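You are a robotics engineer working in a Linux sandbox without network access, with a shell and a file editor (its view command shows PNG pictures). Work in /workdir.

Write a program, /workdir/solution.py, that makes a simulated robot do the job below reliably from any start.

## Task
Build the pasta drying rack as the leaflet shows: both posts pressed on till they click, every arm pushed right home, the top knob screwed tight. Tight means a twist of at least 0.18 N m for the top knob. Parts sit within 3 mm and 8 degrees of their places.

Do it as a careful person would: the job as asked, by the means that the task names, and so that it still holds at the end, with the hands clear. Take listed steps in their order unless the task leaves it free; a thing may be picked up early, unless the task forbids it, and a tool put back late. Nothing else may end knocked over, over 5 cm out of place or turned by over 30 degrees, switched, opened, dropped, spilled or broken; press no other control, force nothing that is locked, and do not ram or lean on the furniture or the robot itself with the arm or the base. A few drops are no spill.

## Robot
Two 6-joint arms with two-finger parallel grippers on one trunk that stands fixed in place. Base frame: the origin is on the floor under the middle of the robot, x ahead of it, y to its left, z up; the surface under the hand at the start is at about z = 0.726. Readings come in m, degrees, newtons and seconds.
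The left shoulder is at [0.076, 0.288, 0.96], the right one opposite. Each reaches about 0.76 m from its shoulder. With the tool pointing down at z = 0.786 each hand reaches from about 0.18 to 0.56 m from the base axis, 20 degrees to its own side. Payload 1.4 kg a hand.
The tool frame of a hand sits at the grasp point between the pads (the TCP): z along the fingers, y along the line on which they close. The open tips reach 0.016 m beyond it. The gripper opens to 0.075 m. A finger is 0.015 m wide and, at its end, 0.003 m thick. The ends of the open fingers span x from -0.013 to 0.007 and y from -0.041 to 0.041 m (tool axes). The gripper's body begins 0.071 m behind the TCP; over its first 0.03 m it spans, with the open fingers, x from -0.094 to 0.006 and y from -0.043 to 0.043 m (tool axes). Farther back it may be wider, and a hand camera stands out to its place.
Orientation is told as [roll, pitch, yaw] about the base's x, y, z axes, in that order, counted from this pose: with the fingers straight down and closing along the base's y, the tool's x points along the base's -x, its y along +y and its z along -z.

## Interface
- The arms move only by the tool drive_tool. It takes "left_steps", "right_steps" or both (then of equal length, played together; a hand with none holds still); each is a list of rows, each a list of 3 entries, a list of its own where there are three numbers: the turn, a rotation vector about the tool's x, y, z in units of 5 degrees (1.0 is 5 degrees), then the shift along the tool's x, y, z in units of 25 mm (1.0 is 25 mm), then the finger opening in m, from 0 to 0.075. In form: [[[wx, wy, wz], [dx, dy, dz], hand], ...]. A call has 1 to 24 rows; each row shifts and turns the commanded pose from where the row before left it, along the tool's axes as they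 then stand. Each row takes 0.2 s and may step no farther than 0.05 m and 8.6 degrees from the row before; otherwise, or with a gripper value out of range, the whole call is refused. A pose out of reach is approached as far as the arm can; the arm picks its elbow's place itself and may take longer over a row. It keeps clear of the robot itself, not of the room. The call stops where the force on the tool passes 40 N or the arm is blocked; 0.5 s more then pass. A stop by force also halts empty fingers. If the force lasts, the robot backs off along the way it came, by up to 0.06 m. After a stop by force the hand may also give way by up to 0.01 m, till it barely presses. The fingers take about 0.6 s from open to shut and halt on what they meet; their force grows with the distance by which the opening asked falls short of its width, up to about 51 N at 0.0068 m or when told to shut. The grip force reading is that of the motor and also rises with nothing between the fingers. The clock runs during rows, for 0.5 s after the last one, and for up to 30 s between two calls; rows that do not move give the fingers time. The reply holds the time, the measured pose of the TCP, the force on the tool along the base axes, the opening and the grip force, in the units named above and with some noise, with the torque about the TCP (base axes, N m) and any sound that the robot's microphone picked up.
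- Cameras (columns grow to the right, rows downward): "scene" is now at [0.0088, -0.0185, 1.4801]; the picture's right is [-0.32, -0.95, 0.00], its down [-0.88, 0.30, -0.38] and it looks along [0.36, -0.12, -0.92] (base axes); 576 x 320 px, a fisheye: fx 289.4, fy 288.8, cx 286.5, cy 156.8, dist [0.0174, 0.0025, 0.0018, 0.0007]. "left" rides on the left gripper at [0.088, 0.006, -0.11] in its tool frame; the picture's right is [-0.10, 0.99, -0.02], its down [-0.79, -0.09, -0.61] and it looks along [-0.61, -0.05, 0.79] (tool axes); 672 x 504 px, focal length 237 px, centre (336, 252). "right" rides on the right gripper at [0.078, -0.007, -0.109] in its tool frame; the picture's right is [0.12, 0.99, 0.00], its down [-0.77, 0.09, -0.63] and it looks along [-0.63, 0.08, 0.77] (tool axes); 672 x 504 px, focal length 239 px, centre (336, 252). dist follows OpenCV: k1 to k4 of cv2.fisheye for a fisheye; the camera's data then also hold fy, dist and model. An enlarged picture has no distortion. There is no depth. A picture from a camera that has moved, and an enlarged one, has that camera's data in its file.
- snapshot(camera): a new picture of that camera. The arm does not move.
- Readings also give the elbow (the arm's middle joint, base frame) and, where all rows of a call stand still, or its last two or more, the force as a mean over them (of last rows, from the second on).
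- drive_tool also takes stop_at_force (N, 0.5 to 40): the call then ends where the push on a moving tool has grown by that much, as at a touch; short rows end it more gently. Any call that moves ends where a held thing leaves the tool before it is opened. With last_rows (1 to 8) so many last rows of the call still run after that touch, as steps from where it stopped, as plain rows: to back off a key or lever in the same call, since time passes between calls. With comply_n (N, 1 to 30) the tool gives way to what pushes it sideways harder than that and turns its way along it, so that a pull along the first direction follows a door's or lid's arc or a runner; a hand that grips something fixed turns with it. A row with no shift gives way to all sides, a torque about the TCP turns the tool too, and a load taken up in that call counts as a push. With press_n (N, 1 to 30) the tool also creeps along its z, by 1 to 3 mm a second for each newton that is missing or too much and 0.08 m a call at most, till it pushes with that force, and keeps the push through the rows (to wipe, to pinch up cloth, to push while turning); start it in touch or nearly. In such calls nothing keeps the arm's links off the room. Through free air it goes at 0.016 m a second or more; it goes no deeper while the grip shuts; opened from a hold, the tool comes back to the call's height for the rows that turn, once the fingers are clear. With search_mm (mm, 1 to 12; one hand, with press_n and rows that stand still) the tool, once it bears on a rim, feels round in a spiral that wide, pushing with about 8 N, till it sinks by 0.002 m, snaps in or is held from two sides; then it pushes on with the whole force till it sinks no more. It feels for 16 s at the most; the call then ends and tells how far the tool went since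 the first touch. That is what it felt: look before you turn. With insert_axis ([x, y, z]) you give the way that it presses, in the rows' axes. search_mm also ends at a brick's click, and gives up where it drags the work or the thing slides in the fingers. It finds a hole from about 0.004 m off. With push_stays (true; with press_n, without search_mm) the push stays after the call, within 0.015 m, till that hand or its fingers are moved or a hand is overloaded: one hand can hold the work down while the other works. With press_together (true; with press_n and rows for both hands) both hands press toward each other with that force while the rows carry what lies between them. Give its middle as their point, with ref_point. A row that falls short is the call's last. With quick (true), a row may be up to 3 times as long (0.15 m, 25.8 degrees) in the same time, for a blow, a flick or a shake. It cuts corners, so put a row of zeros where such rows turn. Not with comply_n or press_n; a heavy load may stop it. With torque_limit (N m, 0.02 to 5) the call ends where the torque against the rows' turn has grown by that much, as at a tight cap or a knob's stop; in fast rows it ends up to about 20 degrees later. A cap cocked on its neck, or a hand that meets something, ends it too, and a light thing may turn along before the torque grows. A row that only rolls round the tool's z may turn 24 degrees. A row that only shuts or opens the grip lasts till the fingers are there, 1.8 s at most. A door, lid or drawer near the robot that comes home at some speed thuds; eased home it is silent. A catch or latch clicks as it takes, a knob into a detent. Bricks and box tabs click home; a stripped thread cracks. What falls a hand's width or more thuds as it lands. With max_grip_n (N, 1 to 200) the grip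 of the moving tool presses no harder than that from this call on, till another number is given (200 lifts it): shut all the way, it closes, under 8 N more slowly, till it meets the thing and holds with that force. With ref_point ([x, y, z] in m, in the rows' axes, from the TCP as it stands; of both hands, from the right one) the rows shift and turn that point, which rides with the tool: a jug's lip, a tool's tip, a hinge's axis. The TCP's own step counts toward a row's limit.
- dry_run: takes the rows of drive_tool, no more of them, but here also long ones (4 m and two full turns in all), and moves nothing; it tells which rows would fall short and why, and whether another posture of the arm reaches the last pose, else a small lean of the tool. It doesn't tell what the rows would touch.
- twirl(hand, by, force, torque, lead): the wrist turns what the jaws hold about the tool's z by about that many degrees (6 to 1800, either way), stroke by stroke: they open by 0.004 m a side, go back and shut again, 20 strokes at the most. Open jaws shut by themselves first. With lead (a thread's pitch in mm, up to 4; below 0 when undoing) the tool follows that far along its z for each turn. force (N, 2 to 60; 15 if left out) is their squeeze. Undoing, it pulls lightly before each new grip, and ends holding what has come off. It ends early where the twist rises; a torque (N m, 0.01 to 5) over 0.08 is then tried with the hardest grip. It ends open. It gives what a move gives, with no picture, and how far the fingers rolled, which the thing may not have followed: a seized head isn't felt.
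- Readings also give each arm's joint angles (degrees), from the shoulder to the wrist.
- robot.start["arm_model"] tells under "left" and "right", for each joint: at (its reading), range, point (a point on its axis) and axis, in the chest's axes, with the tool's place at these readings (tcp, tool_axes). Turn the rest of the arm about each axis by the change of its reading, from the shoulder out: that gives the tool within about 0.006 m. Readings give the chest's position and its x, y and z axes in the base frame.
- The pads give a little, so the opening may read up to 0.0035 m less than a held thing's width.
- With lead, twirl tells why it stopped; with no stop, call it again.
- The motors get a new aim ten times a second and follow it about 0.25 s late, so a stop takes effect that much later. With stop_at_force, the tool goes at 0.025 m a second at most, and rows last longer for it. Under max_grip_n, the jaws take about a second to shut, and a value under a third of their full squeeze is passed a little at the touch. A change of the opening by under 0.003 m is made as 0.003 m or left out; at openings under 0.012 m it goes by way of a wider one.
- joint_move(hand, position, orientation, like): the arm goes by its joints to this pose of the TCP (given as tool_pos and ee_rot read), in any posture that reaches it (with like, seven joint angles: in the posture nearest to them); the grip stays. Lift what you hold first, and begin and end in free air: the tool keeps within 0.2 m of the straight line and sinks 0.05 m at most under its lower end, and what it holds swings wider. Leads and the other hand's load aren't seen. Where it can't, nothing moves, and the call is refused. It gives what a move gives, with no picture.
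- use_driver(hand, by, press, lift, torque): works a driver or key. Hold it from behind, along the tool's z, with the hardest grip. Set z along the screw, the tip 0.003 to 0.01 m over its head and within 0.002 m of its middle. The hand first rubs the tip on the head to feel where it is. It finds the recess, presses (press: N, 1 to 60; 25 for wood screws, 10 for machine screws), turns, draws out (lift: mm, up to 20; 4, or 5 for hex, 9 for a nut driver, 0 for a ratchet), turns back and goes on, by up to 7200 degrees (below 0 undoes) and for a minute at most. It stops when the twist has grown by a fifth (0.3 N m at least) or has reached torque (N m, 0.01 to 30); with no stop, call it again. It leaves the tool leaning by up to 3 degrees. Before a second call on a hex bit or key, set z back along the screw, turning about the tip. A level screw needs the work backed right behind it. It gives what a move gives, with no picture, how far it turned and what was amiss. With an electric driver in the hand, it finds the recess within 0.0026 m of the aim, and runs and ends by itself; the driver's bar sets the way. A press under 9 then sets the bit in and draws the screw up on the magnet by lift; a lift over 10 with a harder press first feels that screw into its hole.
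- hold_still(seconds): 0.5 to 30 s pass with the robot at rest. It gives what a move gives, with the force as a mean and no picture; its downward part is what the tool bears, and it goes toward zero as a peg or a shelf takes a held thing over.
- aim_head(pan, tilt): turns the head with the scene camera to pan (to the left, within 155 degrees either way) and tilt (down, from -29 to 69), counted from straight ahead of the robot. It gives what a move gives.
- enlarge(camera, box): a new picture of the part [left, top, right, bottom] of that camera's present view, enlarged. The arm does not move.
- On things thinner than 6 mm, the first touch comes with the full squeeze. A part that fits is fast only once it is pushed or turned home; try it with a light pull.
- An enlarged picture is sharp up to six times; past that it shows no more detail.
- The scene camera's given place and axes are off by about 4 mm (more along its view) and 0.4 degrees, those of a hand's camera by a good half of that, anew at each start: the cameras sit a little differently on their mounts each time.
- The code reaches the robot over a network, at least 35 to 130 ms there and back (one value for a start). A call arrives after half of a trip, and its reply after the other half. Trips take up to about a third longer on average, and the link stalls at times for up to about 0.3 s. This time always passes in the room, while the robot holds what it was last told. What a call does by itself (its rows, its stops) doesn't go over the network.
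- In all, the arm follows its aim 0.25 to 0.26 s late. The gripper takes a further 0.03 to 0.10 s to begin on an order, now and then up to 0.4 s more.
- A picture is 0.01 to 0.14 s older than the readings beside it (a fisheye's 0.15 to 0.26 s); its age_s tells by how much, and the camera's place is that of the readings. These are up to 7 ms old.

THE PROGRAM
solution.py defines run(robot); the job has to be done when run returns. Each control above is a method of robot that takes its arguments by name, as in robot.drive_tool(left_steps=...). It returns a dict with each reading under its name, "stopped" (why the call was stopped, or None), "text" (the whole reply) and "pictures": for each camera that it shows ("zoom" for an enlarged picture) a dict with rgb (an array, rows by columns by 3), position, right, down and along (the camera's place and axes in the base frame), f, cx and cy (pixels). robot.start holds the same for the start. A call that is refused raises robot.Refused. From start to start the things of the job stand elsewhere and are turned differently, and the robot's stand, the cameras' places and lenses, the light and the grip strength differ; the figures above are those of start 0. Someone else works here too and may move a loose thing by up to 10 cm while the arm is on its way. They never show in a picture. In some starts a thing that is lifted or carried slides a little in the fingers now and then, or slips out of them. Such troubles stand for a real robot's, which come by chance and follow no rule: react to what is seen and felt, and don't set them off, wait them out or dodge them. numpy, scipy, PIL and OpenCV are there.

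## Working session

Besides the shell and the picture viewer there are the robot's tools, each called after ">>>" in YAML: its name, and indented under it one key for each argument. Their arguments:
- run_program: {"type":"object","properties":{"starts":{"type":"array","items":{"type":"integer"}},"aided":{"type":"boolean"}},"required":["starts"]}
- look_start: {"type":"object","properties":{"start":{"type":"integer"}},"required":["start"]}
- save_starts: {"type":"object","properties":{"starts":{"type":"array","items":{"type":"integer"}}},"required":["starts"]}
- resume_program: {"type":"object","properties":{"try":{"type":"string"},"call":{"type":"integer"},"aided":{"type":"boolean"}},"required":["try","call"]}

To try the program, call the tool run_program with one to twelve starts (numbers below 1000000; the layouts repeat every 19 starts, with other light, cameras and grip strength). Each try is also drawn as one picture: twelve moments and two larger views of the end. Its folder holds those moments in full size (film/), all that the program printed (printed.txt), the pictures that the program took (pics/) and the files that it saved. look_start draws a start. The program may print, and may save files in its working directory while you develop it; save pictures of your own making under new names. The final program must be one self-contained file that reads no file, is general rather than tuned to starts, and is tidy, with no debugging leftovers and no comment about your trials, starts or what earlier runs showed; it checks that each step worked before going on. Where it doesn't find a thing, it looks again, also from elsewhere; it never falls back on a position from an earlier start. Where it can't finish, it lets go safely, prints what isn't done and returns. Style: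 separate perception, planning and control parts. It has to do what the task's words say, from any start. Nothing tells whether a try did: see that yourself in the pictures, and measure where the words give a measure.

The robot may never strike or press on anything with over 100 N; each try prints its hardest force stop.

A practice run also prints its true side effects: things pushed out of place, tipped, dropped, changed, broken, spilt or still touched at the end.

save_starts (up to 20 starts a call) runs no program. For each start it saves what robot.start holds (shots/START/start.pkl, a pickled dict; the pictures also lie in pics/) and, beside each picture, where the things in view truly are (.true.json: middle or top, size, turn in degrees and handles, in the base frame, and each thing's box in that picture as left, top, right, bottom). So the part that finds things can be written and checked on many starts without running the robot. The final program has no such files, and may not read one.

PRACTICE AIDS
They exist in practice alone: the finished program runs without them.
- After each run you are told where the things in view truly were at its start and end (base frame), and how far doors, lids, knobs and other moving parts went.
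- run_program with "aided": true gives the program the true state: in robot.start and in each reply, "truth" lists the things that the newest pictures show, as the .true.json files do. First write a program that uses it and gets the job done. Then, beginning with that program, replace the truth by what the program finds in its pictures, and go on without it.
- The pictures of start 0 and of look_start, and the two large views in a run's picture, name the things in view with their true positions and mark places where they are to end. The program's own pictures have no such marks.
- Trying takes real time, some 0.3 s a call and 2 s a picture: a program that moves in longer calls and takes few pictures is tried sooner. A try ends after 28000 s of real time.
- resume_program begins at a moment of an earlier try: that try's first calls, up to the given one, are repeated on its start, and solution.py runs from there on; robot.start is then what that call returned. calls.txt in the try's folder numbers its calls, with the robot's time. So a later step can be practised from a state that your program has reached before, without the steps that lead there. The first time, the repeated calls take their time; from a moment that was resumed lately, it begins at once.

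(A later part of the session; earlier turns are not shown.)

```bash
cd /workdir && cat src/g_planning.py src/h_control.py
```

```text
# ======================================================================================
# Planning: clearances, routes and grasps
# ======================================================================================

HOVER = 0.05


class Trouble(Exception):
    """A step that didn't work."""


class Clearance:
    """Tells how far one arm, with what it carries, stays from everything else."""

    def __init__(self, world, hand, opening=None, ignore=(), load=None):
        self.world, self.hand = world, hand
        carried = world.carried(hand.tool)
        things = [p for p in world.parts if p not in carried] + [world.board, world.plate] + world.other(hand).bodies
        things = [t for t in things + [world.leaflet] if t is not None and t not in ignore]
        berth = lambda thing: 0 if isinstance(thing, Part) else 4 * MM if thing is world.leaflet else 12 * MM
        self.balls = np.vstack([place_balls(t.world, t.shape.balls) + (0, 0, 0, berth(t)) for t in things])
        half = (hand.width if opening is None else opening) / 2
        on_tool = [(np.eye(4), hand.tool), (hand.camera.local, hand.camera), *zip((shift(half * Y), shift(-half * Y)), hand.fingers)]
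        self.members = [(-1, hand.tool.local @ T, node.shape) for T, node in on_tool]
        self.members += [(i, np.eye(4), hand.limbs[i - 1].shape) for i in (2, 3)]
        if load is None:
            load = np.vstack([np.zeros((0, 4))] + [place_balls(inv(hand.tool.world), p.balls) for p in carried])
        self.load = place_balls(hand.tool.local, load)

    @staticmethod
    def _placed(frames, points):
        return points @ frames[:, :3, :3].transpose(0, 2, 1) + frames[:, None, :3, 3]

    def _near(self, centres, reach):
        return self.balls[(norm(self.balls[:, :3] - centres) - self.balls[:, 3]).min(0) < reach]

    def __call__(self, joints, enough=0.03):
        """The clearance at each row of joints, up to enough; it is negative also where the row is out of reach."""
        joints = np.nan_to_num(np.atleast_2d(joints), nan=9.0)
        links = self.hand.links(joints)
        room = np.where(self.hand.kinematics.margin(joints) > 0, enough, -1.0)
        for index, offset, shape in self.members:
            frames, spare = links[index] @ offset, max(shape.slack - 1.5 * MM, 0)
            corners = self._placed(frames, shape.corners)
            room = np.minimum(room, (corners[..., 2] - self.world.ground(corners)).min(1) - spare)
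            near = self._near(self._placed(frames, shape.centre[None]), shape.radius + enough)
            local = self._placed(inv(frames), near[:, :3])
            for planes in shape.pieces if len(near) else ():
                room = np.minimum(room, ((local @ planes[:, :3].T + planes[:, 3]).max(2) - near[:, 3]).min(1) - spare)
        for ball, centres in zip(self.load, self._placed(links[-1], self.load[:, :3]).transpose(1, 0, 2)):
            room = np.minimum(room, centres[:, 2] - self.world.ground(centres) - ball[3])
            room = np.minimum(room, (norm(self.balls[:, :3] - centres[:, None]) - self.balls[:, 3]).min(1) - ball[3])
        return room


def leg(start, goal, step=2.5 * DEG):
    return np.linspace(start, goal, 2 + int(norm(np.nan_to_num(goal - start) * (1, 1, 1, 0.6, 0.5, 0.4)) / step))


class Planner:
    """Chooses routes and grasps. It moves nothing."""

    def __init__(self, world):
        self.world = world
        self.random = np.random.default_rng(0)

    def rest_pose(self, hand):
        """Beside the shoulder, out of the head's view of the work."""
        return shift(0.23, 0.46 * hand.side, 0.98) @ turn(2, 40 * DEG * hand.side) @ turn(1, 170 * DEG)

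    def route(self, hand, goal, berth=0.025):
        """Joint waypoints from where the arm is to the goal's joints."""
        clearance, start = Clearance(self.world, hand), hand.joints
        ends = np.array([start, goal])
        tight = clearance(ends)
        if tight[1] < -2 * MM:
            raise Trouble(f"the {hand.name} hand can't get there")

        def clear(a, b):
            rows = leg(a, b)
            away = norm((rows[:, None] - ends) * (1, 1, 1, 0.6, 0.5, 0.4))
            return (clearance(rows) >= np.minimum(berth, (tight - 1.5 * MM + 0.06 * away).min(1))).all()

        def exits(joints):
            T = hand.pose_at(joints)
            ways = [0.06 * Z, 0.13 * Z, -0.08 * T[:3, 2], 0.08 * hand.side * Y, 0.08 * Z - 0.08 * T[:3, 2], -0.08 * X]
            return [joints] + [q for q in hand.solve(np.array([shift(way) @ T for way in ways])) if clear(joints, q)]

        if clear(start, goal):
            return [start, goal]
        pairs = sorted(itertools.product(exits(start), exits(goal)), key=lambda p: norm(np.diff([start, *p, goal], axis=0)).sum())
        for a, b in pairs:
            if clear(a, b):
                return [start, a, b, goal]
        for attempt in range(400):
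            a, b = pairs[self.random.integers(len(pairs))]
            via = a + self.random.uniform(0, 1, 6) * (b - a) + self.random.normal(0, (12 + attempt / 12) * DEG, 6)
            if clearance(via)[0] >= berth and abs(hand.pose_at(via)[1, 3]) < 0.55 and clear(a, via) and clear(via, b):
                return [start, a, via, b, goal]
        raise Trouble(f"no free route for the {hand.name} hand")

    def lookouts(self, hand, count):
        """Joints, as different as can be, from which the hand's camera overlooks its half of the board."""
        world, chosen, poses = self.world, [], []
        for _ in range(1500):
            target = place(world.board.world, (self.random.uniform(-0.03, 0.05), hand.side * self.random.uniform(0, 0.2), 0))
            slant, way, roll = self.random.uniform((125, -180, -180), (175, 180, 180)) * DEG
            camera = shift(target) @ turn(2, way) @ turn(1, slant) @ turn(2, roll) @ shift(0, 0.04, -self.random.uniform(0.26, 0.36))
            poses.append(camera @ inv(hand.mount))
        joints = hand.solve(np.array(poses))
        joints = joints[(hand.kinematics.margin(joints) > 15 * DEG) & (np.abs(joints[:, 4] - np.pi / 2) < 50 * DEG)]
        joints = joints[Clearance(world, hand)(joints, 0.06) >= 0.06]
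        chosen = [joints.mean(0)]
        for _ in range(count):
            chosen.append(joints[norm((joints[:, None] - chosen) / joints.std(0)).min(1).argmax()])
        return sorted(chosen[1:], key=lambda q: q[5])

    def _room_for(self, part, poses):
        """How far a part would lie from all other things at each of these poses."""
        world = self.world
        things = [p for p in world.parts if part not in p.chain()] + [world.board]
        others = np.vstack([place_balls(t.world, t.shape.balls) for t in things + [world.leaflet] if t is not None])
        own = [place_balls(T, part.shape.balls)[:, None] for T in poses]
        return np.array([(norm(balls[..., :3] - others[:, :3]) - balls[..., 3] - others[:, 3]).min() for balls in own])

    def site(self):
        """Where to build: a pose on the board whose y axis is the line on which the two hands push in a pair of arms."""
        world, kit = self.world, self.world.kit
        limit = (Kit.BOARD[0] - 62) * kit.mm
        spots = place(world.board.world, [(x, y, 0) for x in np.linspace(-limit, limit, 19) for y in np.arange(-10, 11) * 0.01])
        room = self._room_for(world.foot, [shift(spot) for spot in spots])
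        cost = 3 * np.exp(-room / (4 * MM)) + np.square(place(inv(world.board.world), spots)[:, 1] / 0.06)
        for part in world.loose("hub") + world.loose("short post") + world.loose("knob"):
            cost += np.exp(-np.square(norm(spots - part.middle) / 0.15))
        sites = np.array([[shift(spot) @ turn(2, yaw * DEG) for yaw in range(-20, 21, 5)] for spot in spots])
        arms = [shift(height * kit.mm * Z) @ kit.seats("arm", "hub")[0] for height in (160, 221)]
        holds = [shift(0.085 * Z) @ turn(2, np.pi) @ turn(1, 240 * DEG), shift(0.115 * Z) @ turn(1, 145 * DEG)]
        strain = sum(np.exp(-hand.ease(sites @ turn(2, hand.side * np.pi / 2) @ arm @ hold).clip(-0.2) / (12 * DEG))
                     for hand in world.hands for arm in arms for hold in holds)
        return sites[np.unravel_index(np.argmin(cost[:, None] + strain), strain.shape)]

    def grasps(self, part, style):
        """Tool poses in the part's frame, and what each costs."""
        if part.kind == "hub":
            ways = (np.arange(6) + 0.5) * np.pi / 3
        else:
            ways = heading(part.world[2, :3]) + np.arange(24) * np.pi / 12
        height, tilt, depth, way = np.array(list(itertools.product(style.heights, style.tilts, style.depths, ways)), float).T
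        poses = turn(2, way) @ turn(1, tilt * DEG)
        poses[:, :3, 3] = np.outer(height * self.world.kit.mm, Z) - poses[:, :3, 2] * (16 - depth[:, None]) * MM
        lean, rise = (part.world @ poses)[:, 2, 1:3].T
        usable = (rise < -0.1) & (np.abs(lean) < 0.55)
        return poses[usable], (style.cost(height, tilt, depth) + np.square(lean / 0.25))[usable]

    def choose(self, part, goals, style, hands, way_out=0 * Z):
        """The best hold by which a part can be taken and brought to one of its goals, or None.

        way_out leads from a goal to where the part waits before it goes there.
        """
        world, options = self.world, []
        grasps, base = self.grasps(part, style)
        picks = part.world @ grasps
        taking = np.array([hover(part, picks, share) for share in (0, 0.3, 1)])
        for hand in hands:
            first = hand.ease(taking).min(0)
            usable = np.flatnonzero(first > 2 * DEG)
            for goal in goals:
                there = goal @ grasps[usable]
                leaving = np.array([there, shift(way_out) @ there, there @ shift(-HOVER * Z)])
                second = hand.ease(leaving).min(0)
                cost = base[usable] + 2 * np.exp(-first[usable] / (8 * DEG)) + 4 * np.exp(-second / (12 * DEG))
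                options += [(cost[k], hand, usable[k], goal, leaving[:, k]) for k in np.flatnonzero(second > 4 * DEG)]
        opening, empty = style.opening(world.kit), np.zeros((0, 4))
        before = {hand: Clearance(world, hand, opening, (), empty) for hand in hands}
        after = {hand: Clearance(world, hand, opening, world.carried(part.chain()[-1]), empty) for hand in hands}
        best, room = Hold(np.inf), {}
        for cost, hand, k, goal, leaving in sorted(options, key=lambda option: option[0]):
            if cost >= best.cost:
                break
            if (hand, k) not in room:
                room[hand, k] = before[hand](hand.solve(taking[:, k])).min()
            if room[hand, k] > 0.5 * MM:
                spare = after[hand](hand.solve(leaving)).min()
                cost += 3 * np.exp(-room[hand, k] / (1.5 * MM)) + 3 * np.exp(-max(spare, 0) / (4 * MM))
                if spare > 2 * MM and cost < best.cost:
                    best = Hold(cost, hand, part, part.world, grasps[k], goal, opening)
        return best if best.hand else None

    def best_goal(self, hand, goals, way_out):
        """The goal that a hand can best bring its part to, or None."""
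        room, grasp = Clearance(self.world, hand, load=np.zeros((0, 4))), inv(hand.held.local)
        best = (np.inf, None)
        for goal in goals:
            joints = hand.solve(np.array([goal @ grasp, shift(way_out) @ goal @ grasp, goal @ grasp @ shift(-HOVER * Z)]))
            ease = hand.kinematics.margin(joints).min()
            spare = room(joints).min() if ease > 0 else -1
            if spare > 0:
                best = min(best, (np.exp(-ease / (12 * DEG)) + np.exp(-spare / (6 * MM)), goal), key=lambda option: option[0])
        return best[1]


def hover(part, tool, share=1.0):
    """Where the tool waits before it takes a part: above a loose one, and drawn back from one on the rack."""
    return shift(share * HOVER * Z) @ tool if part.parent is None else tool @ shift(-share * HOVER * Z)


class Hold:
    """A plan to take a part: its pose when the plan was made, the tool's pose in its frame, and its goal."""

    def __init__(self, cost, hand=None, part=None, origin=None, grasp=None, goal=None, opening=None):
        self.cost, self.hand, self.part, self.origin = cost, hand, part, origin
        self.grasp, self.goal, self.opening = grasp, goal, opening


class Mate:
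    """A held part and the seat that it is to take on the part under it."""

    def __init__(self, hand, under, seat):
        self.hand, self.part, self.under = hand, hand.held, under
        self.seat, self.entry = seat, Kit.ENTRY[hand.held.kind] * under.kit.mm

    @property
    def home(self):
        return self.under.world @ self.seat

    @property
    def offset(self):
        return gap(inv(self.home) @ self.part.world)

    @property
    def height(self):
        """How far the part still has to go along its axis."""
        return self.offset[2]

    def tool_at(self, height, spin=0):
        return self.home @ shift(height * Z) @ turn(2, spin) @ inv(self.part.local)


class Style:
    """How a kind of part is best held. Heights run along its axis; a tilt of 180 degrees is straight from
    above, and less than that puts the hand's camera lower; depths tell how far the finger tips pass its axis."""

    def __init__(self, width, heights, tilts, best_tilt, depths):
        self.width, self.heights, self.tilts, self.best_tilt, self.depths = width, heights, tilts, best_tilt, depths

    def cost(self, height, tilt, depth):
        return np.abs(height - self.heights[0]) / 30 + np.square((tilt - self.best_tilt) / 30) + np.abs(depth - self.depths[0]) / 8

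    def opening(self, kit):
        return min(Hand.OPEN, self.width * kit.mm + 18 * MM)


CARRYING = {"foot": Style(42, (25,), range(130, 211, 10), 170, (6, 4)),
            "long post": Style(26, (75, 55, 95, 120), range(100, 261, 10), 120, (12, 8, 6)),
            "hub": Style(52.5, (14,), range(100, 231, 10), 140, (12, 8, 5)),
            "arm": Style(11, (88, 78, 70), range(210, 271, 10), 240, (8, 6, 4, 2)),
            "short post": Style(26, (22,), range(100, 261, 10), 130, (12, 8, 6)),
            "knob": Style(30, (16,), range(110, 221, 10), 150, (12, 8, 6))}
PRESSING = {"long post": Style(26, (130,), range(120, 171, 10), 150, (12,)),
            "hub": CARRYING["hub"],
            "arm": Style(11, (115,), range(120, 166, 5), 150, (12,)),
            "short post": Style(26, (24,), range(120, 171, 10), 150, (12,))}
# ======================================================================================
# Control: driving the soft arms
# ======================================================================================


class Link:
    """Passes calls to the robot, and each reply's readings on to the world."""

    def __init__(self, robot, world):
        self.robot, self.world = robot, world
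        self.start = self.reply = robot.start

    def call(self, name, **arguments):
        try:
            reply = getattr(self.robot, name)(**arguments)
        except self.robot.Refused as refusal:
            raise Trouble(f"the robot refused {name}: {refusal}") from None
        if "left_tool_pos" in reply:
            self.reply = reply
            for hand in self.world.hands:
                hand.update(reply)
        return reply

    def clicked(self):
        return any(sound in str(self.reply.get("heard")) for sound in ("snap", "click"))


class Controller:
    """Moves the arms. It keeps track of each commanded pose, from which the rows of a call go on."""

    FRICTION = np.array([0.43, 0.38, 0.5, 0.62, 0.66, 0.6]) * DEG
    SCATTER = np.array([0.2, 0.17, 0.2, 0.13, 0.08, 0.08]) * DEG
    STIFFNESS = np.array([80.0, 80.0, 80.0, 10.0, 10.0, 10.0])
    FLEX, MOST_WINDUP = 0.06, 27 * DEG

    def __init__(self, link, world, planner):
        self.link, self.world, self.planner = link, world, planner

    @staticmethod
    def strides(hand, path):
        """The steps between rows of joints, where 1 is the longest that a row may take."""
        poses = hand.kinematics.forward(path)
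        steps = inv(poses[:-1]) @ poses[1:]
        return np.maximum(norm(steps[:, :3, 3]) / 0.045, norm(rot_log(steps)) / (7.5 * DEG)) + 1e-9

    def play(self, paths, **options):
        """Commands each hand through its rows of joints, all together. Returns why it stopped, or None."""
        count = max(map(len, paths.values()))
        paths = {hand: np.array([self.commanded(hand), *path] + [path[-1]] * (count - len(path))) for hand, path in paths.items()}
        pieces = np.ceil(np.max([self.strides(*item) for item in paths.items()], 0) / 1.03).astype(int)
        steps = {}
        for hand, path in paths.items():
            rows = steps[hand.name + "_steps"] = []
            for T in hand.kinematics.forward(np.vstack([np.linspace(a, b, n + 1)[1:] for a, b, n in zip(path, path[1:], pieces)])):
                step, hand.aim = gap(inv(hand.aim) @ T).round(9), T
                rows.append([(step[3:] / (5 * DEG)).tolist(), (step[:3] / 0.025).tolist(), float(hand.opening)])
        for first in range(0, pieces.sum(), 24):
            reply = self.link.call("drive_tool", **{key: rows[first:first + 24] for key, rows in steps.items()}, **options)
            if reply["stopped"] or any("hand out of reach" in key for key in reply):
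                for hand in paths:
                    hand.aim = hand.reading
                return reply["stopped"] or "out of reach"
        return None

    def jump(self, hand, joints):
        """Lets the robot find its own way to these joints, which sets the commanded pose anew."""
        T = hand.kinematics.forward(joints)
        angles = Rotation.from_matrix(T[:3, :3] @ np.diag([-1.0, 1.0, -1.0])).as_euler("xyz", degrees=True)
        self.link.call("joint_move", hand=hand.name, position=T[:3, 3].tolist(), orientation=angles.tolist(),
                       like=np.insert(joints / DEG, 2, 0).tolist())
        hand.aim = T

    def lead(self, hand, joints, ways, spring=0):
        """How far the command has to run ahead of joints that move these ways (-1 to 1), against friction and sag.

        spring is how far each joint's spring is to be wound up besides, to push on something.
        """
        own = hand.kinematics.weight(joints) / self.STIFFNESS
        load = -9.81 * (Kit.MASS[hand.held.kind] if hand.held else 0) * hand.kinematics.jacobian(joints)[2] / self.STIFFNESS - spring
        return (self.FRICTION + 0.15 * np.abs(own + load)) * ways - 0.025 * own - load

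    def rows(self, hand, waypoints, pace):
        """Rows along joint waypoints that start and end gently; pace 1 is the longest step allowed."""
        dense = np.vstack([leg(a, b, 0.5 * DEG) for a, b in zip(waypoints, waypoints[1:])])
        way, speed = np.r_[0, np.cumsum(self.strides(hand, dense))], [1.0]
        while sum(speed) * pace < way[-1]:
            count = len(speed) + 1
            speed = [min(1.0, (i + 1) / 3, (count - i) / 3) for i in range(count)]
        marks = np.cumsum(speed) / sum(speed) * way[-1]
        return np.array([np.interp(marks, way, column) for column in dense.T]).T

    def commanded(self, hand):
        return hand.kinematics.inverse(hand.aim)

    def travel(self, hand, goal):
        """Takes an arm to these joints by a free route."""
        route = self.planner.route(hand, goal)
        rows = self.rows(hand, [self.commanded(hand)] + route[1:], 0.7 if hand.held else 1.0)
        stop = self.play({hand: rows})
        if stop:
            raise Trouble(f"the {hand.name} hand was stopped on its way: {stop}")
        self.jump(hand, goal + self.lead(hand, goal, np.clip((goal - hand.joints) / (0.4 * DEG), -0.8, 0.8)))

    @staticmethod
    def line(hand, T, count):
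        """So many rows of joints that take the tool to this pose, with what it holds going straight."""
        ends = hand.tool.world @ hand.point, T @ hand.point
        return hand.solve(np.array([blend(*ends, t) for t in np.linspace(0, 1, count)]) @ inv(hand.point))

    def glide(self, goals, pace=0.25):
        """Moves each hand's tool in a straight line to its goal."""
        paths = {}
        for hand, T in goals.items():
            line = self.line(hand, T, 16)
            if (hand.kinematics.margin(line) < -1.5 * DEG).any():
                raise Trouble(f"the {hand.name} hand can't reach along its line")
            rows = self.rows(hand, line, pace)
            ways = np.clip(np.diff(np.r_[line[:1], rows], axis=0) / (0.1 * DEG), -1, 1)
            led = [q + self.lead(hand, q, way) for q, way in zip(rows, ways)]
            paths[hand] = [*led, led[-1], rows[-1]]
        stop = self.play(paths)
        if stop:
            raise Trouble(f"a hand was stopped on its line: {stop}")

    def correction(self, hand, T, leeway):
        """How far a tool is from its goal, in leeways, and the steps of the fewest joints that make up for it.

        leeway tells what it may be off along and round the axes of the held part, or else of the tool.
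        """
        now, goal = hand.tool.world @ hand.point, T @ hand.point
        weigh = np.kron(np.eye(2), goal[:3, :3].T) / leeway[:, None]
        slopes, miss = weigh @ hand.kinematics.jacobian(hand.joints, now[:3, 3]), weigh @ difference(goal, now)
        options = []
        for used in list(itertools.product((0, 1), repeat=6))[1:]:
            step = np.linalg.lstsq(np.r_[slopes * used, np.eye(6) / (10 * DEG)], np.r_[miss, np.zeros(6)], rcond=None)[0]
            options.append((np.hypot(3 * norm(miss - slopes @ step), norm(norm(slopes.T) * self.SCATTER * used)), step * used))
        return norm(miss), min(options, key=lambda option: option[0])[1]

    def tap(self, steps, learn=True):
        """Knocks joints over their friction by these steps, and learns how hard a knock that takes."""
        before, paths = {hand: hand.joints for hand in steps}, {}
        for hand, step in steps.items():
            q, ways = hand.joints, np.sign(step) * np.where(step > 0, *hand.stiction)
            knock = q + self.lead(hand, q, ways) + step + np.clip(0.2 * step, -0.2 * DEG, 0.2 * DEG)
            paths[hand] = [knock, knock, q + step + self.lead(hand, q, 0)]
        self.play(paths)
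        for hand, step in steps.items():
            log('tap', hand.name[0], (step / DEG).round(2), ((hand.joints - before[hand]) / DEG).round(2))
            if learn:
                went = (hand.joints - before[hand]) * np.sign(step)
                lack = np.where(went < 0.04 * DEG, np.maximum(np.abs(step), 0.13 * DEG), 0.5 * (np.abs(step) - went))
                change = np.clip(lack / (self.lead(hand, hand.joints, 1) - self.lead(hand, hand.joints, 0)), -0.2, 0.3)
                hand.stiction = np.clip(hand.stiction + change * np.array([step > 0, step < 0]), 0.5, 3)

    def settle(self, goals, leeway=units(1.5, 2), tries=8):
        """Taps the joints until each tool is within the leeway of its goal."""
        for _ in range(tries):
            fixes = {hand: self.correction(hand, T, leeway) for hand, T in goals.items()}
            steps = {hand: step for hand, (miss, step) in fixes.items() if miss > 1}
            if not steps:
                break
            self.tap(steps)

    def press(self, goals, loads):
        """Leans each tool toward its goal, where it would put this force and torque on the held part's end.

        Each joint is a spring, so each is commanded beyond its place by its own share of the load.
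        Returns whether that could be done.
        """
        paths, springs = {}, {}
        count = 2 + int(max(norm(difference(T, hand.tool.world)[3:]) for hand, T in goals.items()) / (3 * DEG))
        for hand, T in goals.items():
            line, paths[hand] = self.line(hand, T, count), []
            for before, joints in zip(line, line[1:]):
                point = (hand.pose_at(joints) @ hand.point)[:3, 3]
                spring = springs[hand] = hand.kinematics.jacobian(joints, point).T @ loads[hand] / self.STIFFNESS
                windup = self.lead(hand, joints, np.clip((joints - before) / (0.25 * DEG), -0.8, 0.8), spring)
                paths[hand].append(joints + windup + self.FLEX * spring - hand.flex)
                if not np.abs(windup).max() < self.MOST_WINDUP or hand.kinematics.margin(paths[hand][-1]) < -1.5 * DEG:
                    return False
        for hand, path in paths.items():
            hand.flex = self.FLEX * springs[hand]
            paths[hand] = [(self.commanded(hand) + path[0]) / 2, *path, path[-1], path[-1]]
        return not self.play(paths)

    def grip(self, openings, **options):
        for hand, opening in openings.items():
            hand.opening = opening
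        self.play({hand: [self.commanded(hand)] * 3 for hand in openings}, **options)
```

```bash
cd /workdir && cat src/i_skills.py src/j_job.py; cat dev/harness.py dev/steps.py dev/t.py dev/mk
```

```text
# ======================================================================================
# Control: handling single parts
# ======================================================================================


class Skills:
    """Steps that move and look in turn. Each raises Trouble if it didn't work."""

    STAND_OFF = 25 * MM

    def __init__(self, world, eyes, planner, control):
        self.world, self.eyes, self.planner, self.control = world, eyes, planner, control

    def move(self, hand, T):
        hand.tool.local = np.eye(4)
        self.control.travel(hand, hand.solve(T))

    def rest(self, *hands):
        for hand in hands:
            if norm(difference(hand.tool.world, self.planner.rest_pose(hand))[:3]) > 0.03:
                self.move(hand, self.planner.rest_pose(hand))

    def take(self, *holds):
        """Closes the fingers on a loose part, or on parts of the rack."""
        goals = {}
        for hold in holds:
            hold.hand.opening = hold.opening
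            self.move(hold.hand, hover(hold.part, hold.origin @ hold.grasp))
        hand, part = holds[0].hand, holds[0].part
        if not (self.eyes.locate(hand, part) if part.parent is None else self.eyes.rack([hold.hand for hold in holds])):
            raise Trouble(f"the {part.kind} isn't where it was")
        for hold in holds:
            T = hold.part.world
            goals[hold.hand] = (T if part.kind == "hub" else T @ respun(T, hold.origin)) @ hold.grasp
        self.control.glide(goals)
        self.control.settle(goals, units((1.5, 1, 1.5), 2))
        self.control.grip({hand: 0 for hand in goals})
        log("take", part.kind, *[(mm(inv(T) @ hand.tool.world), hand.width) for hand, T in goals.items()])
        if not all(self.grips(hand, part) for hand in goals):
            raise Trouble(f"the fingers missed the {part.kind}")

    def grips(self, hand, part):
        return abs(hand.width + 1.5 * MM - CARRYING[part.kind].width * self.world.kit.mm) < 3.5 * MM

    def let_go(self, *hands):
        self.control.grip({hand: min(Hand.OPEN, hand.width + 20 * MM) for hand in hands})
        for hand in hands:
            hand.held = None
        self.control.glide({hand: hand.tool.world @ shift(-0.9 * HOVER * Z) for hand in hands})

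    def pick(self, hold):
        hand, part = hold.hand, hold.part
        part.world = hold.origin
        self.take(hold)
        hand.carry(part)
        self.control.glide({hand: shift(HOVER * Z) @ hand.tool.world})
        self.inspect(hand)

    def inspect(self, hand):
        if not self.grips(hand, hand.held) or not self.eyes.in_hand(hand):
            raise Trouble(f"the {hand.held.kind} has slipped")

    def put_down(self, hand, goal):
        part = hand.held
        self.move(hand, shift(HOVER * Z) @ goal @ inv(part.local))
        tool_at = lambda height: shift(height * Z) @ goal @ inv(part.local)
        self.control.glide({hand: tool_at(4 * MM)})
        self.control.settle({hand: tool_at(3 * MM)})
        self.control.press({hand: tool_at(-3 * MM)}, {hand: np.r_[-9.81 * Kit.MASS[part.kind] * Z, 0 * Z]})
        self.control.press({hand: hand.tool.world}, {hand: np.r_[-9.81 * Kit.MASS[part.kind] * Z, 0 * Z]})
        part.attach(None)
        part.world = goal
        self.let_go(hand)

    def look(self, mate, across=2):
        if not self.grips(mate.hand, mate.part):
            raise Trouble(f"the {mate.part.kind} has slipped")
        if not self.eyes.mating(mate, across):
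            self.inspect(mate.hand)
            if not self.eyes.mating(mate, 6):
                raise Trouble(f"the {mate.part.kind} and its seat aren't both seen")

    def align(self, mate):
        """Brings a held part onto the axis of its seat, just short of touching."""
        self.control.glide({mate.hand: mate.tool_at(mate.entry + 6 * MM)})
        for gap_mm in (3, 2, 2, 2):
            self.control.settle({mate.hand: mate.tool_at(mate.entry + gap_mm * MM)}, units((0.6, 0.6, 1.2), 2))
            self.look(mate)
            if norm(mate.offset[:2]) < 0.8 * MM and norm(mate.offset[3:]) < 2.5 * DEG:
                break

    def lean(self, mates, force, ahead, spin=0):
        goals = {mate.hand: mate.tool_at(max(mate.height - ahead, min(mate.height, -3 * MM)), spin) for mate in mates}
        done = self.control.press(goals, {mate.hand: np.r_[-force * mate.home[:3, 2], 0 * Z] for mate in mates})
        log("lean", force, done, *[(mate.offset / units(1, 1)).round(1) for mate in mates], *[mate.hand.force for mate in mates])
        return done

    def enter(self, mate, depth, force):
        """Starts a held part into its seat, so deep and with no more than this force."""
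        hand = mate.hand
        self.move(hand, mate.tool_at(mate.entry + self.STAND_OFF))
        self.inspect(hand)
        self.look(mate)
        for _ in range(4):
            self.align(mate)
            for _ in range(3):
                if mate.height > mate.entry - 2 * MM:
                    step = self.control.correction(hand, mate.tool_at(mate.height - 2.5 * MM), units((0.6, 0.6, 0.8), 2))[1]
                    self.control.tap({hand: step}, False)
                    log("creep", (mate.offset / units(1, 1)).round(1))
            for _ in range(2):
                for share in (0, 0.5, 1):
                    if mate.height > mate.entry - depth - 1.5 * MM:
                        self.lean([mate], share * force, 3 * MM)
                self.lean([mate], 0, 0)
                self.look(mate, 3)
                if mate.height < mate.entry - depth:
                    return
        raise Trouble(f"the {mate.part.kind} doesn't go in")

    def push(self, mates, first, most):
        """Pushes parts along their axes, harder whenever they hardly move. Tells whether a click was heard."""
        force, clicked = first, False
        for _ in range(40):
            before = sum(mate.height for mate in mates)
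            if force > most or clicked or not self.lean(mates, force, 4 * MM if force < 8 else 2 * MM):
                break
            clicked = self.control.link.clicked()
            force += 4 * (before - sum(mate.height for mate in mates) < 1.5 * MM)
        for share in (0.5, 0):
            self.lean(mates, share * min(force, most), 0)
        return clicked

    def release(self, *mates):
        for mate in mates:
            mate.part.attach(mate.under)
            mate.part.seat = mate.seat
        self.let_go(*(mate.hand for mate in mates))

    def regrasp(self, holds):
        """Takes hold of parts that are in their seats."""
        self.take(*holds)
        mates = []
        for hold in holds:
            part, under = hold.part, hold.part.parent
            seat = part.seat @ respun(part.seat, part.local)
            hold.hand.carry(part)
            mates.append(Mate(hold.hand, under, seat))
        return mates

    def swing(self, hold):
        """Turns and slides the whole rack by one of its hubs."""
        hand, hub, foot = hold.hand, hold.part, self.world.foot
        mate, = self.regrasp([hold])
        start = hub.world
        self.control.glide({hand: hold.goal @ inv(hub.local)}, 0.4)
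        self.control.settle({hand: hold.goal @ inv(hub.local)}, units(3, 2), 3)
        self.control.press({hand: hand.tool.world}, {hand: np.zeros(6)})
        went = difference(hub.world, start)
        foot.world = shift(*went[:2], 0) @ foot.world @ turn(2, went[5])
        hub.world = mate.home
        self.release(mate)
        self.eyes.rack([hand], 5)


# ======================================================================================
# The job
# ======================================================================================


class Job:
    def __init__(self, robot):
        self.world = World(robot.start)
        self.link = Link(robot, self.world)
        self.planner = Planner(self.world)
        self.eyes = Eyes(self.link, self.world)
        self.control = Controller(self.link, self.world, self.planner)
        self.skills = Skills(self.world, self.eyes, self.planner, self.control)
        self.site = None

    def prepare(self):
        world = self.world
        for hand in world.hands:
            self.control.jump(hand, hand.solve(self.planner.rest_pose(hand)))
        self.link.call("aim_head", pan=0, tilt=58)
        self.link.call("hold_still", seconds=0.5)
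        tiles = self.eyes.first_survey()
        sights = {hand: [] for hand in world.hands}
        for hand in world.hands:
            for joints in self.planner.lookouts(hand, 6):
                self.control.travel(hand, joints)
                view = self.eyes.sight(hand, not sights[hand])
                sights[hand] += [view] * (view is not None)
            self.skills.rest(hand)
        return self.eyes.calibrate(tiles, sights)

    def fetch(self, kind, goals, way_out, hands):
        """Picks up a loose part of this kind so that it can be brought to one of the goals. Returns the hand."""
        holds = []
        for part in sorted(self.world.loose(kind), key=lambda part: norm(part.middle - self.site[:3, 3])):
            if kind != "arm" or hands[0].side * place(inv(self.site), part.middle)[1] > 0:
                for part.world in part.twins():
                    holds += filter(None, [self.planner.choose(part, goals, CARRYING[kind], hands, way_out)])
            if holds and min(hold.cost for hold in holds) < 4:
                break
        if not holds:
            raise Trouble(f"no way to take the {kind}")
        hold = min(holds, key=lambda hold: hold.cost)
        log("fetch", kind, hold.hand.name, "%.1f" % hold.cost, mm(hold.grasp)[2], "tilt %.0f" % (np.arctan2(-hold.grasp[2, 0], hold.grasp[2, 2]) / DEG % 360))
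        self.skills.rest(self.world.other(hold.hand))
        self.skills.pick(hold)
        return hold.hand

    def place_foot(self):
        world = self.world
        self.site = self.planner.site()
        if norm(world.foot.world[:2, 3] - self.site[:2, 3]) > 20 * MM:
            goals = [self.site @ turn(2, yaw * DEG) for yaw in range(30, 360, 60)]
            hand = self.fetch("foot", goals, HOVER * Z, world.hands)
            self.skills.put_down(hand, self.planner.best_goal(hand, goals, HOVER * Z))
            if not self.eyes.locate(hand, world.foot):
                raise Trouble("the foot isn't where it was put")
            self.skills.rest(hand)

    def start(self, kind, under, seats, hands):
        """Fetches a part and starts it into one of these seats."""
        goals = [under.world @ seat for seat in seats]
        way_out = goals[0][:3, 2] * (Kit.ENTRY[kind] * self.world.kit.mm + Skills.STAND_OFF)
        hand = self.fetch(kind, goals, way_out, hands)
        goal = self.planner.best_goal(hand, goals, way_out)
        if goal is None:
            raise Trouble(f"the {kind} can't be brought to its seat as it is held")
        mate = Mate(hand, under, inv(under.world) @ goal)
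        self.skills.enter(mate, *{"arm": (5.5 * MM, 1.5), "knob": (0, 2)}.get(kind, (5 * MM, 4)))
        return mate

    def stack(self, kind, under):
        """Sets a post or a hub on the part under it, unless it is there already."""
        world = self.world
        if not world.on(under, kind):
            mate = self.start(kind, under, world.kit.seats(kind, under.kind), world.hands)
            clicked = self.skills.push([mate], 2, 8 if kind == "hub" else 32)
            mate.part.home = clicked or kind == "hub"
            self.skills.release(mate)
            self.eyes.rack([mate.hand])
            self.skills.rest(mate.hand)
        return world.on(under, kind)[0]

    def face(self, hub, hole):
        """Turns the rack until this hole faces the left hand."""
        for _ in range(4):
            angle = wrap(heading(self.site[:3, 1]) - heading(hub.world[:3, 0]) - hole * np.pi / 3)
            slide = (self.site - hub.world)[:3, 3] * (1, 1, 0)
            log("face", angle / DEG, slide / MM)
            if abs(angle) < 6 * DEG and norm(slide) < 25 * MM:
                return
            slide *= min(1, 15 * MM / norm(slide))
            goals = (shift(slide) @ hub.world @ turn(2, np.clip(angle, -most * DEG, most * DEG)) for most in (70, 35))
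            hold = next(filter(None, (self.planner.choose(hub, [goal], PRESSING["hub"], self.world.hands) for goal in goals)), None)
            if hold is None:
                raise Trouble("no way to turn the rack")
            self.skills.swing(hold)
            self.skills.rest(hold.hand)

    def press_home(self, parts, most):
        holds = [self.planner.choose(part, [part.world], PRESSING[part.kind], hands) for part, hands in parts.items()]
        if None in holds:
            raise Trouble("no hold to press")
        mates = self.skills.regrasp(holds)
        self.skills.push(mates, 6, most)
        self.skills.release(*mates)
        self.eyes.rack([hold.hand for hold in holds], 3)
        for part in parts:
            part.home = part.offset[2] < 1.2 * MM

    def pair(self, hub):
        world = self.world
        is_home = lambda hole: world.arm_in(hub, hole) is not None and world.arm_in(hub, hole).home
        holes = [k for k in range(6) if not (is_home(k) and is_home(k + 3))]
        first = min(holes, key=lambda k: angle_between((hub.world @ world.kit.mouth(k))[:3, 2], self.site[:3, 1]))
        self.face(hub, first)
        holes = dict(zip(world.hands, (first, (first + 3) % 6)))
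        for hand, hole in holes.items():
            if world.arm_in(hub, hole) is None:
                seats = [world.kit.seats("arm", "hub")[hole] @ turn(2, spin * DEG) for spin in (0, -10, 10)]
                self.skills.release(self.start("arm", hub, seats, [hand]))
                self.skills.rest(hand)
                save(self, hand.name)
        self.press_home({world.arm_in(hub, hole): [hand] for hand, hole in holes.items()}, 30)
        self.skills.rest(*world.hands)



class _P(pickle.Pickler):
    def persistent_id(s,o):
        if isinstance(o,Proxy): return 'robot'
        if isinstance(o,type) and globals().get(o.__name__) is o: return o.__name__
class _U(pickle.Unpickler):
    def persistent_load(s,p): return DEV.get('robot') if p=='robot' else globals()[p]
DEV={'n':0,'img':0}
STD=('tool_pos','ee_rot','force','ft_torque','width','joint angles','elbow','chest','head pan','time_s','text','pictures','joints allow','truth','times; it has','stops so far','taken')
def log(*a):
    with open('dev.txt','a') as f: print('#%d'%DEV['n'],*a,file=f)
def say(*a): print('#%d'%DEV['n'],*a);log(*a)
class Proxy:
    def __init__(s,r): s._r=r;s.start=r.start;s.Refused=r.Refused;DEV['robot']=s
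    def __getattr__(s,name):
        def f(**k):
            DEV['n']+=1;r=getattr(s._r,name)(**k)
            x={a:b for a,b in r.items() if b is not None and not any(t in a for t in STD)}
            if name=='drive_tool' and DEV.get('job'):
                with open('jl.txt','a') as f:
                    for h in DEV['job'].world.hands:
                        if h.name+'_steps' in k: print(DEV['n'],h.side,int(h.held is not None),*h.kinematics.inverse(h.aim),*h.kinematics.inverse(read_pose(r,h.name)),*r.get(h.name+'_mean force',r[h.name+'_force']),*r[h.name+'_ft_torque'],*np.delete(r[h.name+'_joint angles'],2),*r['chest position'],*np.ravel(r['chest axes']),file=f)
            if x: (say if DEV.get('loud') else log)(name,str(x)[:500])
            return r
        return f
def save(job,tag):
    with open(f'ck_{tag}.pkl','wb') as f: _P(f).dump((DEV['n'],job))
    log('checkpoint',tag)
def load(path):
    import glob
    with open(glob.glob('/workdir/runs/'+path.replace('/','*/ck_')+'.pkl')[0],'rb') as f: DEV['n'],job=_U(f).load()
    DEV['job']=job;upgrade(job)
    for h in job.world.hands:
        if not hasattr(h,'stiction'): h.stiction=np.tile([1.6, 1.2, 1.0, 1.15, 1.1, 1.2], (2, 1))
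        if DEV.get('mock'): DEV['robot']._r.state(h)
    return job
def show(fit,tag=''):
    for i,p in enumerate(fit.pictures): cv2.imwrite('f%04d_%03d_%s%d.jpg'%(DEV['n'],DEV['img'],tag,i),draw(fit,p),[1,92])
    if DEV.get('keep',1):
        for p in fit.pictures: p._levels={}
        with open('k%04d_%03d_%s.pkl'%(DEV['n'],DEV['img'],tag),'wb') as f: _P(f).dump((fit,DEV['job'].world))
    DEV['img']+=1
def mm(T): return (gap(T)/units(1,1)).round(1)
def st(h):
    say(h.name[0],'p',(h.tool.world[:3,3]/MM).round(1),'F',h.force,'w %.1f'%(h.width/MM),'q',(h.joints/DEG).round())
def sup(fit,*groups): return ' '.join('/'.join('%.2f(%d)'%fit.support(g,p) for p in fit.pictures) for g in groups)
def radii(job):
    r=job.link.robot.snapshot(camera='scene');t=r.get('truth') or []
    t=t['things'] if isinstance(t,dict) else t
    up=[x for x in t if x['centre'][2]>0.86]
    hubs=[np.array(x['centre']) for x in up if 'hub' in x['name']]
    if hubs: log('truth',hubs[0],*['%.1f/%.0f'%(1e3*norm((x['centre']-hubs[0])[:2]),1e3*(x['centre'][2]-hubs[0][2])) for x in up if 'arm' in x['name']])
def upgrade(job):
    w=job.world
    for h in w.hands: h.__dict__.setdefault('flex',np.zeros(6));h.fingers[0].shape=finger_shape(1);h.fingers[1].shape=finger_shape(-1)
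    w.kit.resize(w.kit.mm/MM)
    for p in w.parts:
        if not hasattr(p,'home'):
            p.seat,p.home=None,False
            if isinstance(p.parent,Part): p.seat=min(w.kit.seats(p.kind,p.parent.kind),key=lambda S:norm(gap(inv(S)@p.local)));p.home=True
    if not hasattr(job,'skills'): job.skills=Skills(w,job.eyes,job.planner,job.control);job.site=None
def run(robot):
    Proxy(robot);job=load('027/hub');w=job.world;c=job.control;s=job.skills
    hub=[p for p in w.parts if p.kind=='hub' and p.parent][0]
    job.site=job.planner.site()
    def push(s,m,*a):
        save(job,'held')
        for F,a in [(6,0),(12,0),(16,0),(16,0),(16,10),(16,-10),(16,10),(16,-10),(21,-10),(21,10),(21,-10),(21,10),(26,10),(26,-10),(26,10),(26,-10),(31,-10),(31,10),(31,0),(15,0),(0,0)]:
            s.lean(m,F,0.002,a*DEG);radii(job)
    Skills.push=push
    job.pair(hub);save(job,'pair');job.eyes.rack();radii(job)
#!/bin/sh
cd /workdir; cat src/[a-z]_*.py dev/base.py dev/harness.py dev/steps.py ${1:-dev/t.py} > solution.py; python -m py_compile solution.py
```

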